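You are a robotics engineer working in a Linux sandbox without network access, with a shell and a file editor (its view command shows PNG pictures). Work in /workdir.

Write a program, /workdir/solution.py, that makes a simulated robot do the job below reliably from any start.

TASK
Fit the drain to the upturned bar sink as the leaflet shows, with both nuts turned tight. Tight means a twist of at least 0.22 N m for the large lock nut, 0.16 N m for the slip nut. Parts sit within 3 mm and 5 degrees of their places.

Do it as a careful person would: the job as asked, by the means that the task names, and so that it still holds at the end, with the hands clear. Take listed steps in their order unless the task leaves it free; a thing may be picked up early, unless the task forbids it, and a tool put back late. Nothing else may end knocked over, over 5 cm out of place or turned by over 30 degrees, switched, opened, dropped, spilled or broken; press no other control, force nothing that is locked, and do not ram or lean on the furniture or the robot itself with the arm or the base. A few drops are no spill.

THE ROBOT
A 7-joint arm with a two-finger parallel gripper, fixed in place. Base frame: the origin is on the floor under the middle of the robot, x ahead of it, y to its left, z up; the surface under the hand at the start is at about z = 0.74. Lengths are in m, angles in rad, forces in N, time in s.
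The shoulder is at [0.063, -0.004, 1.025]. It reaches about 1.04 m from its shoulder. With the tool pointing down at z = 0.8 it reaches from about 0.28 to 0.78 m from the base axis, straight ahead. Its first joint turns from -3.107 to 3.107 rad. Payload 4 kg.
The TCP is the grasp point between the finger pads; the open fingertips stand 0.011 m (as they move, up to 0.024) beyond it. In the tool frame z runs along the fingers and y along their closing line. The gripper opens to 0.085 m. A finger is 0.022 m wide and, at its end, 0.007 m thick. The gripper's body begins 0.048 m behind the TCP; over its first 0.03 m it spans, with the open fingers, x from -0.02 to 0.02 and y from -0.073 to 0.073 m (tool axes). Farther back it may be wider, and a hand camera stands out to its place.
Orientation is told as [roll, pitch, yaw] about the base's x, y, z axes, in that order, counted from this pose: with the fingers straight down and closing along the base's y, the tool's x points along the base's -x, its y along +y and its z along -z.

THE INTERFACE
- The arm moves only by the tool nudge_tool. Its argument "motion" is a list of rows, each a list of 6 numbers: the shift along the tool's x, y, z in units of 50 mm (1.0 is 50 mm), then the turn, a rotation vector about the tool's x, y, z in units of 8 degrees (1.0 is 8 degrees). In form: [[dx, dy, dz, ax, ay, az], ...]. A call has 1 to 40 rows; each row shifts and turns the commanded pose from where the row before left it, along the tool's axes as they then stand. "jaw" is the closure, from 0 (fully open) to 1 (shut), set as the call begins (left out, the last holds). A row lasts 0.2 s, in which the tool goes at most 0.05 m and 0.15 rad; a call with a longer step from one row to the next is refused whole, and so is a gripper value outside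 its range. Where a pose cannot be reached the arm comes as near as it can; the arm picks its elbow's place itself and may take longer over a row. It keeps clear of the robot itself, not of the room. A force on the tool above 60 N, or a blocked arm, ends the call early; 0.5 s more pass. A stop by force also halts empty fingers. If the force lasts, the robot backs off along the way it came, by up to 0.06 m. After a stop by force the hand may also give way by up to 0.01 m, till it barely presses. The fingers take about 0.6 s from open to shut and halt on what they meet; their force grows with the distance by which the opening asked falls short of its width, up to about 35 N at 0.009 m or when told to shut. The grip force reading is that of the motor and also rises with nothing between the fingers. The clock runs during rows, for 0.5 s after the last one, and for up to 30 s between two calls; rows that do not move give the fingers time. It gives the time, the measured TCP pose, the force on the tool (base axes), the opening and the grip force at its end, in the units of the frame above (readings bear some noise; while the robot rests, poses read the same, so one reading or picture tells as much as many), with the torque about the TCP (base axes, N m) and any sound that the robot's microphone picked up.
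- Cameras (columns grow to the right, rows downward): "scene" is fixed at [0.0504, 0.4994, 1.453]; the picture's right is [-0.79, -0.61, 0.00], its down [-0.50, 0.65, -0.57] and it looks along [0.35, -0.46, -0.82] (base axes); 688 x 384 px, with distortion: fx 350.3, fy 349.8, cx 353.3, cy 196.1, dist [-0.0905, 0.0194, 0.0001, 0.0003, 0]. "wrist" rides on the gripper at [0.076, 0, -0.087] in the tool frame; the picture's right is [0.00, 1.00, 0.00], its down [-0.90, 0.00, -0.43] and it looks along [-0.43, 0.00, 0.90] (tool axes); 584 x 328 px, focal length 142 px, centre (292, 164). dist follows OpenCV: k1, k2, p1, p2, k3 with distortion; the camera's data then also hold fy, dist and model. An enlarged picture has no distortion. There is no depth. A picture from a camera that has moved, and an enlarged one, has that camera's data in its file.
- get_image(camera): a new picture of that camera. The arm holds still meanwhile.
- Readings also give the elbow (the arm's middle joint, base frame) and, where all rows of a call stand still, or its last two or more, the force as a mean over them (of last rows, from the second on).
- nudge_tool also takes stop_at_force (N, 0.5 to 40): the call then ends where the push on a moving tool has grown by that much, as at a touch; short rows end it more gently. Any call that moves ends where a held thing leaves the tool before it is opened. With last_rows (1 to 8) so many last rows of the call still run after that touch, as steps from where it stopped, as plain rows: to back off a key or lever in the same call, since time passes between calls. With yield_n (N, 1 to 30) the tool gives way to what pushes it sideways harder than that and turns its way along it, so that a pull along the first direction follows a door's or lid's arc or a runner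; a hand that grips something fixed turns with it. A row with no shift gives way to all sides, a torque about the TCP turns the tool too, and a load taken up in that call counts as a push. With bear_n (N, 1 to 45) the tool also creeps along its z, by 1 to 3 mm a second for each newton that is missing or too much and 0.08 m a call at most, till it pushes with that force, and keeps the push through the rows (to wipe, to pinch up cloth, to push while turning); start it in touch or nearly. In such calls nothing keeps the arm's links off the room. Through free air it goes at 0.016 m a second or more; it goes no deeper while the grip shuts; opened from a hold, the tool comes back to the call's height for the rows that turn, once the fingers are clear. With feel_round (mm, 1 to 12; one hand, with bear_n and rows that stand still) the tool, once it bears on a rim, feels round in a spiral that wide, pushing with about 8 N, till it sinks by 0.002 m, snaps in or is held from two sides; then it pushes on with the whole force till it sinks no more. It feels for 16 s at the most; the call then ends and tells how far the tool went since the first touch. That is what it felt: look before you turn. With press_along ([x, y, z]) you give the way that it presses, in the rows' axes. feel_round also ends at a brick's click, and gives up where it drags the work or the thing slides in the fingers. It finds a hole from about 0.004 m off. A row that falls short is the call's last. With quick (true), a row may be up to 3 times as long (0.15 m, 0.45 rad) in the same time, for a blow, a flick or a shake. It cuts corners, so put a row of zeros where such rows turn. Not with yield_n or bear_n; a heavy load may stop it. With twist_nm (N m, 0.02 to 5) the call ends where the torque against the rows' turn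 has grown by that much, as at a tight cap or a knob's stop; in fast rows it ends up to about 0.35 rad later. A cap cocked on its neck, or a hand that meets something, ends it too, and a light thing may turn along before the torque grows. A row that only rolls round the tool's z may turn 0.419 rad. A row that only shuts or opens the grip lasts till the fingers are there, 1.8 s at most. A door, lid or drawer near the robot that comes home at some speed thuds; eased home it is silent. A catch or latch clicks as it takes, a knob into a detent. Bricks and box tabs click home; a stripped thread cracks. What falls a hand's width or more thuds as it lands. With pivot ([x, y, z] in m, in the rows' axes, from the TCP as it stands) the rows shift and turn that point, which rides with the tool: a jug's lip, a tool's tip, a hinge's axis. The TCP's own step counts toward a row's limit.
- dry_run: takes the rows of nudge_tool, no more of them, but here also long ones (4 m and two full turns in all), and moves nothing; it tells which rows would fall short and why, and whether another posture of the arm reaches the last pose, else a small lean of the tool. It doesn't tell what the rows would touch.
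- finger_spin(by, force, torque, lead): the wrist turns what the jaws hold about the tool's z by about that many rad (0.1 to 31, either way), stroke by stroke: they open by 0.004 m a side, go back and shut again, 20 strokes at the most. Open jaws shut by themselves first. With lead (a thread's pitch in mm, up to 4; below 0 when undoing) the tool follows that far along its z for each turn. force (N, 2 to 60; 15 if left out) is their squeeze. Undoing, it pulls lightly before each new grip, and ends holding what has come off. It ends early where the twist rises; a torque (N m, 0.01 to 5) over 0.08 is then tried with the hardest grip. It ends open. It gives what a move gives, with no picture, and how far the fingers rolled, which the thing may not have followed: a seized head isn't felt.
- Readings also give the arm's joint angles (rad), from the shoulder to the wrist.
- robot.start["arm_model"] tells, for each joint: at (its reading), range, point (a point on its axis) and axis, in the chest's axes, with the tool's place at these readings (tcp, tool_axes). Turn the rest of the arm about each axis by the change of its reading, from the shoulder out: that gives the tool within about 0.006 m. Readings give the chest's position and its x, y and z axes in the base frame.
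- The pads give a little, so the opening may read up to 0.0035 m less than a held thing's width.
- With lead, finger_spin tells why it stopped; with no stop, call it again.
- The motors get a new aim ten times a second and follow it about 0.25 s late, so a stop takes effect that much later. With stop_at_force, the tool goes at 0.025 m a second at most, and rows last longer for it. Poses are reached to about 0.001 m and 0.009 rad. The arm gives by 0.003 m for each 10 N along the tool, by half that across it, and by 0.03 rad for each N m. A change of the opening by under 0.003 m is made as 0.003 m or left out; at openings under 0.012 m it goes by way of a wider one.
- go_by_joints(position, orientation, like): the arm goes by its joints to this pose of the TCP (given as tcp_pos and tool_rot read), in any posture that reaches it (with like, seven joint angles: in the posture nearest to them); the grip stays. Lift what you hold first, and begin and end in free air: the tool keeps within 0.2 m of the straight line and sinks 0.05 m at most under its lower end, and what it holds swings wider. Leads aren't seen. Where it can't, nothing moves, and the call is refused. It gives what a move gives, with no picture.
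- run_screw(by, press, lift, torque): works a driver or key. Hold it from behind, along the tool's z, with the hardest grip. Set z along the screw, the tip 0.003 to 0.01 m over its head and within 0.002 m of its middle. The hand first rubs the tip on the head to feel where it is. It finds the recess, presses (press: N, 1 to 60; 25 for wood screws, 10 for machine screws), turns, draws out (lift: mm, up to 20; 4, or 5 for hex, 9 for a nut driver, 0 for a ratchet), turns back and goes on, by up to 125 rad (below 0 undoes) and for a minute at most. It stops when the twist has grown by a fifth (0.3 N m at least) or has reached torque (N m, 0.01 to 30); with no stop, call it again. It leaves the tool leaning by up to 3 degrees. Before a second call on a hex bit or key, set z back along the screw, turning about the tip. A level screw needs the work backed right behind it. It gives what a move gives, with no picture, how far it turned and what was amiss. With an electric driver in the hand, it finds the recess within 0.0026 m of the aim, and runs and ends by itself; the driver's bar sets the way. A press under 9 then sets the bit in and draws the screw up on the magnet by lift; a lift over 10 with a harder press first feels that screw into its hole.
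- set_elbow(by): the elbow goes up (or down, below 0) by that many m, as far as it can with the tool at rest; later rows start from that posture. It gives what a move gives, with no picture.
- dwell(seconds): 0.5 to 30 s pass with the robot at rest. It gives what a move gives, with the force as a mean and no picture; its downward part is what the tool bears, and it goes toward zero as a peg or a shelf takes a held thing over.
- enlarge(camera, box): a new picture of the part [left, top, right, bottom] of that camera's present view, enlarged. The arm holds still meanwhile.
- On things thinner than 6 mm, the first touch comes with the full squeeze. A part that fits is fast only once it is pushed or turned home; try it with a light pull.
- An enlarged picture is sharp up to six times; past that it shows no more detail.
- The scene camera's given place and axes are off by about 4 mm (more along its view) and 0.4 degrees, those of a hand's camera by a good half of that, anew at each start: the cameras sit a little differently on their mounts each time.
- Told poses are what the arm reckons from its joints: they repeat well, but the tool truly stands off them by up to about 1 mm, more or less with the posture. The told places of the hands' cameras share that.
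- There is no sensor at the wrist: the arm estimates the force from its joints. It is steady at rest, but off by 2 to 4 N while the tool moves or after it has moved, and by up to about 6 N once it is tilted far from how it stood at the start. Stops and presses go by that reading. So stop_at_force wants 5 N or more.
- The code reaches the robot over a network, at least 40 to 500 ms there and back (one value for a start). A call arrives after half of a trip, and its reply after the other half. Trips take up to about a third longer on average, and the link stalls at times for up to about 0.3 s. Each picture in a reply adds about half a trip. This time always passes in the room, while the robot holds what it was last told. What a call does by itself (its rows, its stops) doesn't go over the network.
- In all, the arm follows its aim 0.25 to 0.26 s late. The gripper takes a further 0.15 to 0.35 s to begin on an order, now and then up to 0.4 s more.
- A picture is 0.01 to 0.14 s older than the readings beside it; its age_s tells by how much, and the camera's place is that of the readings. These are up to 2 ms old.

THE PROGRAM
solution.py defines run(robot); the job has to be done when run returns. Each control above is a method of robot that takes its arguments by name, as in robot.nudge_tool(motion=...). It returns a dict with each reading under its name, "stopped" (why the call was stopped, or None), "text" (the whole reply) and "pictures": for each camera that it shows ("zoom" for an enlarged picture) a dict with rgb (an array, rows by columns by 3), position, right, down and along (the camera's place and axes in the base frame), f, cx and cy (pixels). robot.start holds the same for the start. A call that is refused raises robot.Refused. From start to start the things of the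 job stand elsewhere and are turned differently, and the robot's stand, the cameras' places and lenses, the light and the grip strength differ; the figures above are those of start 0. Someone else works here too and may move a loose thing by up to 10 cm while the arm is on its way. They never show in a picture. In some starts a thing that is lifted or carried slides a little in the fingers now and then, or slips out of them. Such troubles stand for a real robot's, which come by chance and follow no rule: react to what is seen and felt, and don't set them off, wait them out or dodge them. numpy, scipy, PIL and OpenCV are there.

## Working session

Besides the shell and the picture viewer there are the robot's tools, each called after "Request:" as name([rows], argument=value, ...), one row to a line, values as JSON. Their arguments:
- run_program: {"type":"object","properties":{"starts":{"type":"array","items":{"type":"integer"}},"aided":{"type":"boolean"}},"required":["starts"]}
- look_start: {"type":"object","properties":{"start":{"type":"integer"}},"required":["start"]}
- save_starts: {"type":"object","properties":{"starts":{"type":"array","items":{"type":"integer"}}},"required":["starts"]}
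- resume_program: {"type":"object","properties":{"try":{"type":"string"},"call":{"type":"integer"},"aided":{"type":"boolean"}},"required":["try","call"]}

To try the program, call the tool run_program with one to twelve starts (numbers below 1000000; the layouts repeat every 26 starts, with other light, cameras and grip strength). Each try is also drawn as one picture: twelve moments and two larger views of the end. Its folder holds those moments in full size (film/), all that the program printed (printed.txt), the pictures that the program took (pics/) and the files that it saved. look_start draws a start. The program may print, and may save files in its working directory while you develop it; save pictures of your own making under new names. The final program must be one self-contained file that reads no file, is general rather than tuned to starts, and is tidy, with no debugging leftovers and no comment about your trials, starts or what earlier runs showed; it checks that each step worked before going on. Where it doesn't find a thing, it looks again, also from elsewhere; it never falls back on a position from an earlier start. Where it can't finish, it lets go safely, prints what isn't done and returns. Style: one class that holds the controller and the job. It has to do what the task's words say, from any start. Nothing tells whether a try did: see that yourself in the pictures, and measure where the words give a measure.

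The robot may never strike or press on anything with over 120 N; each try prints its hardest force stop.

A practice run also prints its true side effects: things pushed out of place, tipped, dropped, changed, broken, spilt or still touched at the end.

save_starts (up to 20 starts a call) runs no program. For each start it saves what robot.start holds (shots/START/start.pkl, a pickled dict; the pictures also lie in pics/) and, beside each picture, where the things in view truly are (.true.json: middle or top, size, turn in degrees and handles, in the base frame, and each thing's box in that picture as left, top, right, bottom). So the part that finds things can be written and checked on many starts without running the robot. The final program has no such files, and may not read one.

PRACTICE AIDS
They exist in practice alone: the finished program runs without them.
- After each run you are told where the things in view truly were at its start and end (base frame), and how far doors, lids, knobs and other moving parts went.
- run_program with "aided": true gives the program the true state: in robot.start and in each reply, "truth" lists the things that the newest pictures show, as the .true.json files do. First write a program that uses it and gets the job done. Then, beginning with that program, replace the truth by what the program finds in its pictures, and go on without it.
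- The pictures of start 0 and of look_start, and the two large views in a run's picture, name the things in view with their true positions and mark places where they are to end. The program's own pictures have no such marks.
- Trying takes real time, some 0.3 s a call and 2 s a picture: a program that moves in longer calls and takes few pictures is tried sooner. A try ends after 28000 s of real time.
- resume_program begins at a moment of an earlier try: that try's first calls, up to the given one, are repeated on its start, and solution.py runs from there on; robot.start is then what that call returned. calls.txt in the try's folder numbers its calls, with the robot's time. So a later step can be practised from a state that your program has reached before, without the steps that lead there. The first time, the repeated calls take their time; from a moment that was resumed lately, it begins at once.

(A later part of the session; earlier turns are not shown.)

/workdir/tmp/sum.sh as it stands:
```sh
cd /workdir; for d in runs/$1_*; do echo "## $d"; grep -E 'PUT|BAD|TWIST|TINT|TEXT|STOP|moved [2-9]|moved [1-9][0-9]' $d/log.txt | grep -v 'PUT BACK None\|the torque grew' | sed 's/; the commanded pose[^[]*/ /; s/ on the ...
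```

```bash
cd /workdir
for d in runs/035_*; do echo "## $d"; grep -E "SET|FAILED|STOP|TEXT|grip " $d/log.txt | sed 's/; the commanded pose[^[]*/ /' | cut -c1-150 | awk '/grip /{g=$0; next} {if(g)print g; g=""; print}' | head -60; done
```

```text
## runs/035_start83
 32    80 grip rubber gasket [734.0, -89.8, 782.7] open 22 swing 0.2 lean 0
 52   118 SET rubber gasket tries 1 [0.759, -0.114, 0.763] 15
 62   145 grip rubber gasket [744.5, -130.9, 789.3] open 22 swing -0.5 lean 15
 71   160 FAILED rubber gasket the rubber gasket is not seen in the fingers
 88   205 grip rubber gasket [777.1, -104.5, 781.7] open 22 swing -1.3 lean 15
108   244 SET rubber gasket tries 2 [0.735, -0.143, 0.762] 11
118   269 grip rubber gasket [734.5, -122.4, 784.4] open 22 swing 0.2 lean 0
138   307 SET rubber gasket tries 1 [0.645, 0.158, 0.856] 0
148   333 grip fiber ring [644.6, -115.5, 778.1] open 73 swing -1.3 lean 0
168   371 SET fiber ring tries 1 [0.67, -0.114, 0.762] 14
178   395 grip fiber ring [672.1, -111.8, 780.3] open 73 swing -0.6 lean 10
187   407 FAILED fiber ring the fiber ring is not seen in the fingers
204   450 grip fiber ring [672.5, -116.5, 780.2] open 73 swing 0.9 lean 10
213   462 FAILED fiber ring the fiber ring is not seen in the fingers
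221   483   TEXT out of reach, approached as far as the arm can: row 4 (row 4: joint 6 at its end (1 is at the shoulder); short by 0.018 m and 0.0 rad
221   483 FAILED fiber ring the arm fell short of its aim
222   484   TEXT out of reach, approached as far as the arm can: row 1 (row 1: joint 6 at its end (1 is at the shoulder); short by 0.009 m and 0.0 rad
222   484 FAILED fiber ring the arm fell short of its aim
223   485   TEXT out of reach, approached as far as the arm can: row 1 (row 1: joint 6 at its end (1 is at the shoulder); short by 0.005 m and 0.0 rad
223   485 FAILED fiber ring the arm fell short of its aim
233   507 grip fiber ring [672.1, -111.1, 780.3] open 73 swing -0.6 lean 10
242   519 FAILED fiber ring the fiber ring is not seen in the fingers
259   561 grip fiber ring [671.5, -115.9, 780.6] open 73 swing 0.9 lean 10
268   573 FAILED fiber ring the fiber ring is not seen in the fingers
276   594   TEXT out of reach, approached as far as the arm can: row 3 (row 3: joint 6 at its end (1 is at the shoulder); short by 0.011 m and 0.0 rad
276   594 FAILED fiber ring the arm fell short of its aim
277   594   TEXT out of reach, approached as far as the arm can: row 1 (row 1: joint 6 at its end (1 is at the shoulder); short by 0.019 m and 0.0 rad
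277   594 FAILED fiber ring the arm fell short of its aim
278   595   TEXT out of reach, approached as far as the arm can: row 1 (row 1: joint 6 at its end (1 is at the shoulder); short by 0.01 m and 0.0 rad)
278   595 FAILED fiber ring the arm fell short of its aim
279   596   TEXT out of reach, approached as far as the arm can: row 1 (row 1: joint 6 at its end (1 is at the shoulder); short by 0.007 m and 0.0 rad
279   596 FAILED fiber ring the arm fell short of its aim
289   617 grip fiber ring [671.1, -111.5, 780.6] open 73 swing -0.6 lean 10
298   629 FAILED fiber ring the fiber ring is not seen in the fingers
315   670 grip fiber ring [671.0, -111.3, 780.7] open 73 swing -0.6 lean 10
324   682 FAILED fiber ring the fiber ring is not seen in the fingers
341   724 grip fiber ring [671.6, -116.4, 780.9] open 73 swing 0.9 lean 10
350   737 FAILED fiber ring the fiber ring is not seen in the fingers
358   759   TEXT out of reach, approached as far as the arm can: row 4 (row 4: joint 6 at its end (1 is at the shoulder); short by 0.015 m and 0.017 r
358   759 FAILED fiber ring the arm fell short of its aim
359   760   TEXT out of reach, approached as far as the arm can: row 1 (row 1: joint 6 at its end (1 is at the shoulder); short by 0.008 m and 0.0 rad
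359   760 FAILED fiber ring the arm fell short of its aim
369   782 grip fiber ring [671.8, -111.6, 780.6] open 73 swing -0.6 lean 10
378   794 FAILED fiber ring the fiber ring is not seen in the fingers
395   838 grip fiber ring [671.4, -116.0, 780.8] open 73 swing 0.9 lean 10
404   850 FAILED fiber ring the fiber ring is not seen in the fingers
412   871   TEXT out of reach, approached as far as the arm can: row 3 (row 3: joint 6 at its end (1 is at the shoulder); short by 0.011 m and 0.0 rad
412   871 FAILED fiber ring the arm fell short of its aim
413   872   TEXT out of reach, approached as far as the arm can: row 1 (row 1: joint 6 at its end (1 is at the shoulder); short by 0.008 m and 0.017 r
413   872 FAILED fiber ring the arm fell short of its aim
423   894 grip rubber gasket [635.5, 181.6, 879.3] open 22 swing 0.1 lean 0
434   914   TEXT heard: thud
434   914   STOP stopped in row 17: the held thing left the tool [0.7122, -0.0624, 1.0244] [0.1, 2.3, 3.5] [-0.37, 0.2, -0.02] 0.0061
434   914 FAILED rubber gasket stopped in row 17: the held thing left the tool 
460   994 grip rubber gasket [778.9, -102.8, 779.8] open 22 swing 1.4 lean 10
480  1039 SET rubber gasket tries 2 [0.734, -0.116, 0.764] 180
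## runs/035_start85
 31    79 grip rubber gasket [516.0, -11.4, 782.9] open 22 swing -0.0 lean 0
 51   115 SET rubber gasket tries 1 [0.491, 0.016, 0.763] 14
 61   140 grip rubber gasket [487.0, 39.9, 786.1] open 22 swing -0.1 lean 0
 81   179 SET rubber gasket tries 1 [0.516, 0.047, 0.762] 11
 91   203 grip rubber gasket [516.6, 24.7, 784.3] open 22 swing -0.1 lean 0
111   241 SET rubber gasket tries 1 [0.604, -0.257, 0.856] 0
122   268 grip fiber ring [604.9, 14.4, 778.6] open 73 swing 1.5 lean 0
142   306 SET fiber ring tries 1 [0.58, 0.015, 0.762] 14
152   330 grip fiber ring [575.3, 13.8, 780.8] open 73 swing 0.6 lean 0
161   342 FAILED fiber ring the fiber ring is not seen in the fingers
178   382 grip fiber ring [575.1, 13.3, 780.9] open 73 swing -0.7 lean 0
187   394 FAILED fiber ring the fiber ring is not seen in the fingers
205   435 grip fiber ring [575.0, 14.2, 780.6] open 73 swing 0.2 lean 0
214   448 FAILED fiber ring the fiber ring is not seen in the fingers
231   488 grip fiber ring [575.3, 14.1, 780.6] open 73 swing -0.3 lean 0
240   502 FAILED fiber ring the fiber ring is not seen in the fingers
257   540 grip fiber ring [574.9, 14.2, 780.3] open 73 swing 0.5 lean 0
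266   554 FAILED fiber ring the fiber ring is not seen in the fingers
283   593 grip fiber ring [575.1, 13.4, 780.8] open 73 swing -0.3 lean 0
297   620   STOP stopped in row 13: the force on the tool changed by as much as was asked [0.603, -0.1406, 0.8899] [-1.5, 1.9, -1.2] [-0.1, -0.03, -0.
303   627 SET fiber ring tries 2 [0.606, -0.141, 0.855] 0
309   638 grip fiber ring [604.4, -141.4, 878.5] open 73 swing 0.0 lean 0
313   646 FAILED fiber ring the hand cannot get at the fiber ring
320   660 grip fiber ring [604.2, -141.3, 878.5] open 73 swing 0.0 lean 0
324   669 FAILED fiber ring the hand cannot get at the fiber ring
331   683 grip fiber ring [604.5, -141.5, 878.5] open 73 swing 0.0 lean 0
335   692 FAILED fiber ring the hand cannot get at the fiber ring
342   705 grip fiber ring [604.5, -141.6, 878.5] open 73 swing 0.0 lean 0
346   714 FAILED fiber ring the hand cannot get at the fiber ring
353   728 grip fiber ring [604.2, -141.6, 878.5] open 73 swing 0.0 lean 0
357   738 FAILED fiber ring the hand cannot get at the fiber ring
364   751 grip fiber ring [604.4, -141.6, 878.5] open 73 swing 0.0 lean 0
368   760 FAILED fiber ring the hand cannot get at the fiber ring
375   775 grip fiber ring [604.3, -141.4, 878.5] open 73 swing 0.0 lean 0
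379   784 FAILED fiber ring the hand cannot get at the fiber ring
386   799 grip fiber ring [604.5, -141.5, 878.5] open 73 swing 0.0 lean 0
390   808 FAILED fiber ring the hand cannot get at the fiber ring
397   823 grip fiber ring [604.3, -141.6, 878.5] open 73 swing 0.0 lean 0
401   832 FAILED fiber ring the hand cannot get at the fiber ring
408   847 grip fiber ring [604.5, -141.5, 878.5] open 73 swing 0.0 lean 0
412   856 FAILED fiber ring the hand cannot get at the fiber ring
419   870 grip fiber ring [604.5, -141.6, 878.5] open 73 swing 0.0 lean 0
423   880 FAILED fiber ring the hand cannot get at the fiber ring
430   894 grip fiber ring [604.4, -141.6, 878.5] open 73 swing 0.0 lean 0
434   903 FAILED fiber ring the hand cannot get at the fiber ring
445   929 grip rubber gasket [612.7, -235.6, 879.2] open 22 swing 0.1 lean 0
447   934 FAILED rubber gasket the arm fell short of its aim
## runs/035_start90
 31    84 grip rubber gasket [515.2, -60.6, 782.7] open 22 swing 0.1 lean 0
 51   124 SET rubber gasket tries 1 [0.49, -0.035, 0.763] 14
 61   150 grip rubber gasket [497.6, -14.0, 789.1] open 22 swing -0.5 lean 0
 70   166 FAILED rubber gasket the rubber gasket is not seen in the fingers
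 87   212 grip rubber gasket [487.6, -9.6, 786.5] open 22 swing -0.1 lean 0
107   256 SET rubber gasket tries 2 [0.515, -0.002, 0.761] 11
117   282 grip rubber gasket [514.9, -24.2, 784.0] open 22 swing 0.0 lean 0
137   325 SET rubber gasket tries 1 [0.604, -0.307, 0.856] 0
147   352 grip fiber ring [604.4, -35.9, 778.2] open 73 swing -1.5 lean 0
167   394 SET fiber ring tries 1 [0.579, -0.031, 0.762] 13
178   420 grip fiber ring [573.9, -31.7, 780.3] open 73 swing -0.3 lean 0
187   435 FAILED fiber ring the fiber ring is not seen in the fingers
204   477 grip fiber ring [573.8, -32.0, 780.5] open 73 swing 0.1 lean 0
213   493 FAILED fiber ring the fiber ring is not seen in the fingers
230   535 grip fiber ring [574.1, -32.3, 780.5] open 73 swing 0.5 lean 0
239   551 FAILED fiber ring the fiber ring is not seen in the fingers
256   594 grip fiber ring [573.9, -32.1, 780.4] open 73 swing -0.3 lean 0
265   608 FAILED fiber ring the fiber ring is not seen in the fingers
282   650 grip fiber ring [572.9, -32.4, 780.3] open 73 swing -0.3 lean 0
291   665 FAILED fiber ring the fiber ring is not seen in the fingers
309   709 grip fiber ring [572.7, -32.5, 780.1] open 73 swing 0.1 lean 0
322   736 FAILED fiber ring the fiber ring is not seen in the fingers
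339   777 grip fiber ring [563.8, -30.0, 776.3] open 73 swing 0.1 lean 0
353   806   STOP stopped in row 12: the force on the tool changed by as much as was asked [0.6053, -0.19, 0.8886] [-2.8, 0.3, 1.3] [-0.02, -0.21, -0.0
359   815 SET fiber ring tries 3 [0.606, -0.19, 0.855] 0
365   828 grip fiber ring [603.7, -189.0, 878.5] open 73 swing -0.4 lean 0
369   839 FAILED fiber ring the hand cannot get at the fiber ring
376   855 grip fiber ring [603.9, -189.4, 878.5] open 73 swing -0.4 lean 0
380   866 FAILED fiber ring the hand cannot get at the fiber ring
387   883 grip fiber ring [603.6, -189.1, 878.5] open 73 swing -0.4 lean 0
391   894 FAILED fiber ring the hand cannot get at the fiber ring
398   909 grip fiber ring [603.9, -189.1, 878.5] open 73 swing -0.4 lean 0
402   920 FAILED fiber ring the hand cannot get at the fiber ring
409   936 grip fiber ring [604.1, -189.1, 878.5] open 73 swing -0.4 lean 0
413   948 FAILED fiber ring the hand cannot get at the fiber ring
420   964 grip fiber ring [604.1, -189.0, 878.5] open 73 swing -0.4 lean 0
424   975 FAILED fiber ring the hand cannot get at the fiber ring
431   991 grip fiber ring [603.8, -189.1, 878.5] open 73 swing -0.4 lean 0
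435  1002 FAILED fiber ring the hand cannot get at the fiber ring
442  1018 grip fiber ring [603.7, -189.1, 878.5] open 73 swing -0.4 lean 0
446  1030 FAILED fiber ring the hand cannot get at the fiber ring
453  1046 grip fiber ring [603.6, -189.1, 878.5] open 73 swing -0.4 lean 0
457  1057 FAILED fiber ring the hand cannot get at the fiber ring
464  1073 grip fiber ring [603.8, -189.1, 878.5] open 73 swing -0.4 lean 0
468  1084 FAILED fiber ring the hand cannot get at the fiber ring
475  1100 grip fiber ring [603.5, -189.1, 878.5] open 73 swing -0.4 lean 0
479  1112 FAILED fiber ring the hand cannot get at the fiber ring
486  1128 grip fiber ring [603.7, -189.1, 878.5] open 73 swing -0.4 lean 0
490  1139 FAILED fiber ring the hand cannot get at the fiber ring
518  1255 grip rubber gasket [620.6, -285.3, 882.2] open 22 swing -0.1 lean 0
522  1274 FAILED rubber gasket the hand cannot get at the rubber gasket
551  1395 grip rubber gasket [620.4, -285.1, 882.2] open 22 swing -0.1 lean 0
555  1414 FAILED rubber gasket the hand cannot get at the rubber gasket
575  1490 grip rubber gasket [585.3, -324.7, 888.8] open 22 swing -0.2 lean 0
579  1509 FAILED rubber gasket the hand cannot get at the rubber gasket
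608  1628 grip rubber gasket [622.0, -282.7, 888.3] open 22 swing -0.1 lean 0
612  1646 FAILED rubber gasket the hand cannot get at the rubber gasket
## runs/035_start94
 32    88 grip rubber gasket [381.9, -649.3, 781.8] open 22 swing 0.4 lean 15
 52   129 SET rubber gasket tries 1 [0.386, -0.689, 0.763] 14
 62   156 grip rubber gasket [368.3, -675.4, 788.9] open 14 swing -0.7 lean 30
 82   198 SET rubber gasket tries 1 [0.347, -0.694, 0.761] 11
 92   225 grip rubber gasket [357.0, -673.8, 783.4] open 22 swing 0.5 lean 15
112   266 SET rubber gasket tries 1 [0.497, -0.415, 0.856] 0
122   294 grip fiber ring [304.3, -607.7, 778.5] open 73 swing -1.2 lean 0
142   334 SET fiber ring tries 1 [0.322, -0.627, 0.762] 13
152   360 grip fiber ring [325.0, -625.5, 780.3] open 73 swing -0.3 lean 15
172   398 SET fiber ring tries 1 [0.318, -0.594, 0.763] 0
182   424 grip fiber ring [317.9, -594.0, 778.5] open 73 swing -1.2 lean 0
194   450 FAILED fiber ring the arm fell short of its aim
```

```bash
cd /workdir; tail -12 runs/035_start85/log.txt | cut -c1-200; echo; tail -14 runs/035_start94/log.txt | cut -c1-200
```

```text
434   903   loc fiber ring OK  0.85 [605.7, -142.2, 854.7] d [1.2, -0.6, -8.3] slant 0.3
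434   903 FAILED fiber ring the hand cannot get at the fiber ring
434   903 PUT BACK the hand cannot get at the fiber ring {'rubbe': [0.604, -0.258, 0.856], 'fiber': [0.606, -0.141, 0.855], 'colla': [0.505, -0.368, 0.761], 'flang': [0.66, -0.42, 0.791], 'large': [0.
439   916   jaws 85 -> 85.2 Mz 0.02
441   918 survey {'fiber': [605.0, -145.0, 863.0], 'slip ': [589.0, -390.0, 762.0], 'rubbe': [603.0, -259.0, 864.0], 'tailp': [660.0, -421.0, 792.0], 'colla': [505.0, -368.0, 761.0]}
441   918 grip rubber gasket [611.8, -234.8, 882.2] open 22 swing 0.1 lean 0
442   925   jaws 22 -> 22.5 Mz -0.15
445   929   loc rubber gasket OK  0.69 [604.1, -259.3, 856.2] d [0.8, -0.8, -7.8] slant 0.6
445   929 grip rubber gasket [612.7, -235.6, 879.2] open 22 swing 0.1 lean 0
447   934 FAILED rubber gasket the arm fell short of its aim
447   934 PUT BACK the arm fell short of its aim {'rubbe': [0.604, -0.258, 0.856], 'fiber': [0.606, -0.141, 0.855], 'colla': [0.505, -0.368, 0.761], 'flang': [0.66, -0.42, 0.791], 'large': [0.695, 0.0
448   936   jaws 38 -> 39.3 Mz -0.05

172   398 SET fiber ring tries 1 [0.318, -0.594, 0.763] 0
176   408   jaws 85 -> 85.1 Mz -0.14
178   411 survey {'fiber': [319.0, -594.0, 763.0], 'lock ': [236.0, -510.0, 760.0]}
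178   411 grip fiber ring [318.7, -593.9, 778.5] open 73 swing -1.2 lean 0
179   417   jaws 73 -> 73.2 Mz -0.21
182   424   loc fiber ring OK  0.80 [317.9, -594.0, 763.0] d [-0.8, -0.1, -0.0] slant 0.1
182   424 grip fiber ring [317.9, -594.0, 778.5] open 73 swing -1.2 lean 0
187   434   steer err [-0.17, -0.27, -0.3] F [-1.0, 0.7, -0.4]
188   434   loc fiber ring OK  0.81 [318.3, -593.9, 762.8] d [0.4, 0.2, -0.2] slant 0.3
189   436   jaws 56 -> 58.7 Mz -0.22
191   438   loc fiber ring OK  0.79 [318.1, -593.8, 782.8] d [-0.2, -0.3, -0.6] slant 0.3
191   438   held [-0.4, -0.1, 15.9] [0.3, -0.0] gap 58.7 moved 0.7
194   450 FAILED fiber ring the arm fell short of its aim
194   450 PUT BACK the arm fell short of its aim {'rubbe': [0.497, -0.415, 0.856], 'fiber': [0.415, -0.498, 0.888], 'colla': [0.687, -0.282, 0.761], 'flang': [0.529, -0.274, 0.791], 'large': [0.235, -
```

```bash
cd /workdir && wc -l src/*.py && cat src/head.py src/parts.py src/moving.py
```

```text
   91 src/dev.py
   84 src/head.py
  338 src/job.py
  108 src/moving.py
   75 src/parts.py
   78 src/room.py
  199 src/vision.py
  973 total
"""Fit the drain to the upturned bar sink: gasket, fiber ring, lock nut, washer, tailpiece, slip nut.

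Every part is a solid of revolution, and is measured by fitting its edges to pictures from the
hand's camera. A part's pose is (centre, axis); the tool's is (position, axes as columns).
"""
from types import SimpleNamespace

import cv2
import numpy as np
from scipy.spatial.transform import Rotation

MM = 0.001
UP = np.array([0.0, 0.0, 1.0])


def unit(v):
    return v / np.linalg.norm(v, axis=-1, keepdims=True)


def turn(vector):
    return Rotation.from_rotvec(vector).as_matrix()


def tilt(start, end):
    """The shortest rotation that takes one unit vector to another."""
    normal = np.cross(start, end)
    sine = np.linalg.norm(normal)
    return turn(normal / max(sine, 1e-9) * np.arctan2(sine, start @ end))


def slant(axis):
    """A unit vector's angle from the vertical, in degrees."""
    return np.degrees(np.arccos(np.clip(axis[2], -1, 1)))


def leaning(degrees, count):
    """Unit vectors that lean from the vertical by these angles, each toward so many sides."""
    return [turn(side * UP) @ turn([0, np.radians(angle), 0]) @ UP
            for angle in degrees for side in np.arange(count if angle else 1) * 2 * np.pi / count]


def wrap(angle):
    return (angle + np.pi) % (2 * np.pi) - np.pi


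def grid(*axes):
    return np.stack(np.meshgrid(*axes), -1).reshape(-1, len(axes))


def span(half, step):
    count = int(round(half / step))
    return np.arange(-count, count + 1) * step


def attitude(heading, lean=0.0):
    """Tool axes with the camera's side toward the heading and the fingers leaning that way."""
    return turn(heading * UP) @ turn([0, -lean, 0]) @ np.diag([1.0, -1.0, -1.0])


def bearing(point):
    return np.arctan2(point[1] - SHOULDER[1], point[0] - SHOULDER[0])


def heading_of(R):
    """The heading of tool axes, told from the fingers' closing line."""
    return np.arctan2(R[0, 1], -R[1, 1])


def turned_part(name, profile, **traits):
    """A solid of revolution from its (radius, height) corners in mm, listed anticlockwise."""
    corners = np.array(profile, float)
    height = corners[:, 1].max()
    corners[:, 1] -= height / 2
    ahead = unit(np.roll(corners, -1, 0) - corners)
    normals = np.stack([ahead[:, 1], -ahead[:, 0]], 1)
    outward = unit(normals + np.roll(normals, 1, 0))
    section = np.zeros((1200, 500), np.uint8)
    cv2.fillPoly(section, [np.round(corners * 10 + [0, 600]).astype(np.int32)], 1)
    rims = corners[:, 0] > 0
    return SimpleNamespace(name=name, corners=corners[rims] * MM, outward=outward[rims], section=section > 0,
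                           face=corners[corners[:, 1] == height / 2, 0].mean() * MM,
                           height=height * MM, radius=corners[:, 0].max() * MM, **traits)


# The robot.
SHOULDER = np.array([0.06, 0.0, 1.025])
WRIST_TO_TCP = 0.309
WRIST_REACH = 0.725
CAMERA_AT = np.array([0.076, 0.0, -0.087])
CAMERA_AXES = np.array([[0, 1, 0], [-0.9026, 0, -0.4305], [-0.4305, 0, 0.9026]])
CAMERA_PLUMB = 0.445  # the lean at which the hand's camera looks straight down
SIGHT_STEPS = 0.3 * MM + 0.09 * np.linspace(0, 1, 48) ** 2

# Heights of the table, the board on it and the sink on that, and a height at which the hand clears them all.
TABLE = 0.74
BOARD = TABLE + 0.014
SINK = BOARD + 0.1
TRAVEL = SINK + 0.17
RAIL = 8 * MM
BOARD_HALF = np.array([0.29, 0.145])
WING = 0.225  # from the drain to the middle of either end of the board, where the parts lie
PITCH = 2 * MM
TIGHT = 0.45  # N m: twice what the lock nut needs, as the reading is noisy
WIND_UP = 0.018  # rad: the arm gives by that much under such a twist
STROKE = 1.5  # how far the hand swings to either side as it turns a nut

# For each part, in mm: the heights above its foot at which the fingertips may end (best first), the height
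# at which the pads bear, its width there, how much narrower the jaws are asked to go, and the heights above
# the sink at which its foot first meets the assembly and at which it is home. To count as seen, it has to
# show at least a share of its outline, and the tint that tells it from parts of like shape.
DRAIN = turned_part(
    "drain", [(0, 0), (23, 0), (23, 19), (21.8, 22), (19, 22.5), (19, 35), (17.8, 37), (13.4, 37), (13.4, 22), (0, 22)],
    least=0.5)
GASKET = turned_part(
    "rubber gasket",
    [(24.3, 0), (28.8, 0), (29.5, 0.7), (29.5, 3.2), (28.8, 4), (24.3, 4), (23.5, 3.1), (23.6, 0.7)],
    tips=(-4, -2, 0.7), bears=2, width=8, squeeze=2, meets=37, home=0,
    least=0.36, tint=lambda r, g, b: max(r, g, b) < 0.55)
FIBER_RING = turned_part(
    "fiber ring", [(23.8, 0), (29, 0), (29.45, 1.4), (29.35, 2), (23.5, 2), (23.6, 0.4)],
    tips=(-3, -1.5, 0.7), bears=1, width=58.8, squeeze=3, meets=22, home=4,
    least=0.45, tint=lambda r, g, b: r > 1.55 * g)
LOCK_NUT = turned_part(
    "lock nut", [(24.5, 0), (28.6, 0), (28.5, 12), (24.5, 12), (23.5, 11), (23.5, 1)],
    tips=(2, 4, 6), bears=7, width=57, squeeze=9, meets=22, home=5.7,
    least=0.52, tint=lambda r, g, b: 0.4 < r < 1.55 * g and b < 0.97 * g)
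WASHER = turned_part(
    "collared washer", [(10.3, 0), (12, 0), (13.1, 1.2), (13.1, 6), (18, 6), (18.55, 6.6), (18.55, 7.4), (18, 8),
                        (13.1, 8), (13.1, 12.8), (12, 14), (10.3, 14)],
    tips=(3.5, 5), bears=7, width=36.8, squeeze=9, meets=37, home=31,
    least=0.45, tint=lambda r, g, b: b > 1.2 * r)
TAILPIECE = turned_part(
    "tailpiece", [(13.4, 0), (18.4, 0), (18.5, 1.7), (16, 2), (16, 75), (13.4, 75)],
    tips=(40, 50), bears=55, width=31, squeeze=9, meets=45, home=39,
    least=0.5, tint=lambda r, g, b: 0.7 * r < b < 1.4 * r)
SLIP_NUT = turned_part(
    "slip nut", [(20.5, 0), (23.7, 0), (23.5, 14.3), (22.85, 15), (16.4, 15), (16.4, 12.5), (19.5, 12.5), (19.5, 1)],
    tips=(3.5, 5.5, 7.5), bears=9, width=47.6, squeeze=9, meets=114, home=28.5,
    least=0.52, tint=lambda r, g, b: 0.7 * r < b < 1.6 * r)
ORDER = (GASKET, FIBER_RING, LOCK_NUT, WASHER, TAILPIECE, SLIP_NUT)
RINGS, NUTS = (GASKET, FIBER_RING), (LOCK_NUT, SLIP_NUT)


class DrainFitter:
    """The controller and the job. A step that goes wrong raises RuntimeError."""

    def __init__(self, robot):
        self.robot = robot
        self.mishaps = RuntimeError, robot.Refused
        self.note(robot.start)
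        self.aim = self.p, self.R
        self.mount = np.zeros(6)  # the camera's shift and turn from its told place, in tool axes
        self.middle = None        # the point on the floor under the drain
        self.board_axes = None
        self.loose = {}           # name: (part, pose) for things that lie about
        self.fixtures = []        # blocks, rails and peg on the board: (centre, axis, radius, half length)
        self.fitted = []          # (part, pose) for the drain and what sits on it
        self.held = None

    # ---------------------------------------------------------------- moving

    def note(self, reply):
        self.p = np.array(reply["tcp_pos"])
        self.R = Rotation.from_euler("xyz", reply["tool_rot"]).as_matrix() @ np.diag([-1.0, 1.0, -1.0])
        self.gap = reply["grip_width"]
        self.force, self.moment = np.array(reply["force"]), np.array(reply["moment"])
        return reply

    def send(self, poses, **options):
        """Go through tool poses, one a row. Gives the reason for an early stop, or None.

        The robot rounds each row to 0.1 mm and 0.01 degrees, so the next row makes up what was lost.
        """
        for first in range(0, len(poses), 40):
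            rows, (p, R) = [], self.aim
            for next_p, next_R in poses[first:first + 40]:
                shift = np.round(R.T @ (next_p - p), 4)
                degrees = np.round(Rotation.from_matrix(R.T @ next_R).as_rotvec(degrees=True), 2)
                rows.append([*(shift / 0.05).tolist(), *(degrees / 8).tolist()])
                p, R = p + R @ shift, R @ turn(np.radians(degrees))
            stopped = self.note(self.robot.nudge_tool(motion=rows, **options))["stopped"]
            self.aim = (self.p, self.R) if stopped else (p, R)
            if stopped:
                return stopped
        return None

    @staticmethod
    def reachable(p, R):
        """The position, drawn in toward the shoulder as far as the arm's length demands."""
        wrist = p - WRIST_TO_TCP * R[:, 2] - SHOULDER
        excess = np.hypot(*wrist[:2]) - np.sqrt(max(WRIST_REACH ** 2 - wrist[2] ** 2, 0))
        return p - max(excess, 0) * unit(wrist * [1, 1, 0])

    def path(self, p, R, stride):
        """Poses that ease from the present aim to a new one, turning by way of the outward heading."""
        ends = []
        for position, axes in (self.aim, (p, R)):
            heading = bearing(position) + wrap(heading_of(axes) - bearing(position))
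            ends.append((position, heading, turn(-heading * UP) @ axes))
        (p0, h0, R0), (p1, h1, R1) = ends
        rest = Rotation.from_matrix(R0.T @ R1).as_rotvec()
        count = int(max(np.linalg.norm(p1 - p0) / stride, (abs(h1 - h0) + np.linalg.norm(rest)) / 0.085)) + 1
        poses = []
        for share in 0.5 - 0.5 * np.cos(np.arange(1, count + 1) * np.pi / count):
            axes = turn((h0 + share * (h1 - h0)) * UP) @ R0 @ turn(share * rest)
            poses.append((self.reachable(p0 + share * (p1 - p0), axes), axes))
        return poses

    def move(self, p, R=None):
        """Move through free air and come to rest."""
        poses = self.path(p, self.aim[1] if R is None else R, 0.015 if self.held else 0.028)
        stopped = self.send(poses + poses[-1:])
        if stopped or np.linalg.norm(self.p - self.aim[0]) > 5 * MM:
            self.aim = self.p, self.R
            raise RuntimeError(stopped or "the arm fell short of its aim")

    def feel(self, p, force):
        """Move slowly in a straight line. Tells whether something stood in the way."""
        return bool(self.send(self.path(p, self.aim[1], 1.5 * MM), stop_at_force=force))

    def steer(self, p, R, point, height, steps):
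        """Come down to a pose from a height above it, steering out the error of a point of the tool.

        Tells whether the way was free.
        """
        self.move(p + height * UP, R)
        bias = np.zeros(3)
        for above in np.linspace(height, 0, steps + 1)[:-1]:
            bias += 0.7 * (p + above * UP + R @ point - self.p - self.R @ point)
            if self.feel(p + (above - height / steps) * UP + bias, 10):
                return False
        return True

    def rise(self, height=TRAVEL):
        if self.aim[0][2] < height - MM:
            self.move(np.append(self.aim[0][:2], height))

    def travel(self, p, R, height=TRAVEL):
        """Go up, across and down."""
        self.rise(height)
        self.move(np.append(p[:2], max(p[2], height)), R)
        if p[2] < height:
            self.move(p, R)

    def take_posture(self, toward):
        """Stand the arm elbow up, high over the table, with the camera looking down."""
        self.rise(TRAVEL + 0.1)
        p, R = SHOULDER + turn(toward * UP) @ [0.35, 0, 0.175], attitude(toward, CAMERA_PLUMB)
        angles = Rotation.from_matrix(R @ np.diag([-1.0, 1.0, -1.0])).as_euler("xyz")
        for _ in range(2):
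            try:
                reply = self.note(self.robot.go_by_joints(position=p.tolist(), orientation=angles.tolist(),
                                                          like=[float(toward), 0, 0, 1.5, 0, 1.2, 0]))
            except self.robot.Refused:  # no way by the joints from here: go by rows, and try from there
                self.move(p, R)
            else:
                self.aim = (self.p, self.R) if reply["stopped"] else (p, R)
                return self.move(p, R)

    def jaws(self, opening):
        self.send([self.aim] * 2, jaw=float(np.clip(1 - opening / 0.085, 0, 1)))

    @staticmethod
    def tip(gap):
        """How far the fingertips stand beyond the TCP at an opening."""
        return np.interp(gap / MM, [0, 20, 37, 47, 60, 70, 85], [24.3, 24, 22.8, 21.4, 19.3, 16.8, 11]) * MM
```

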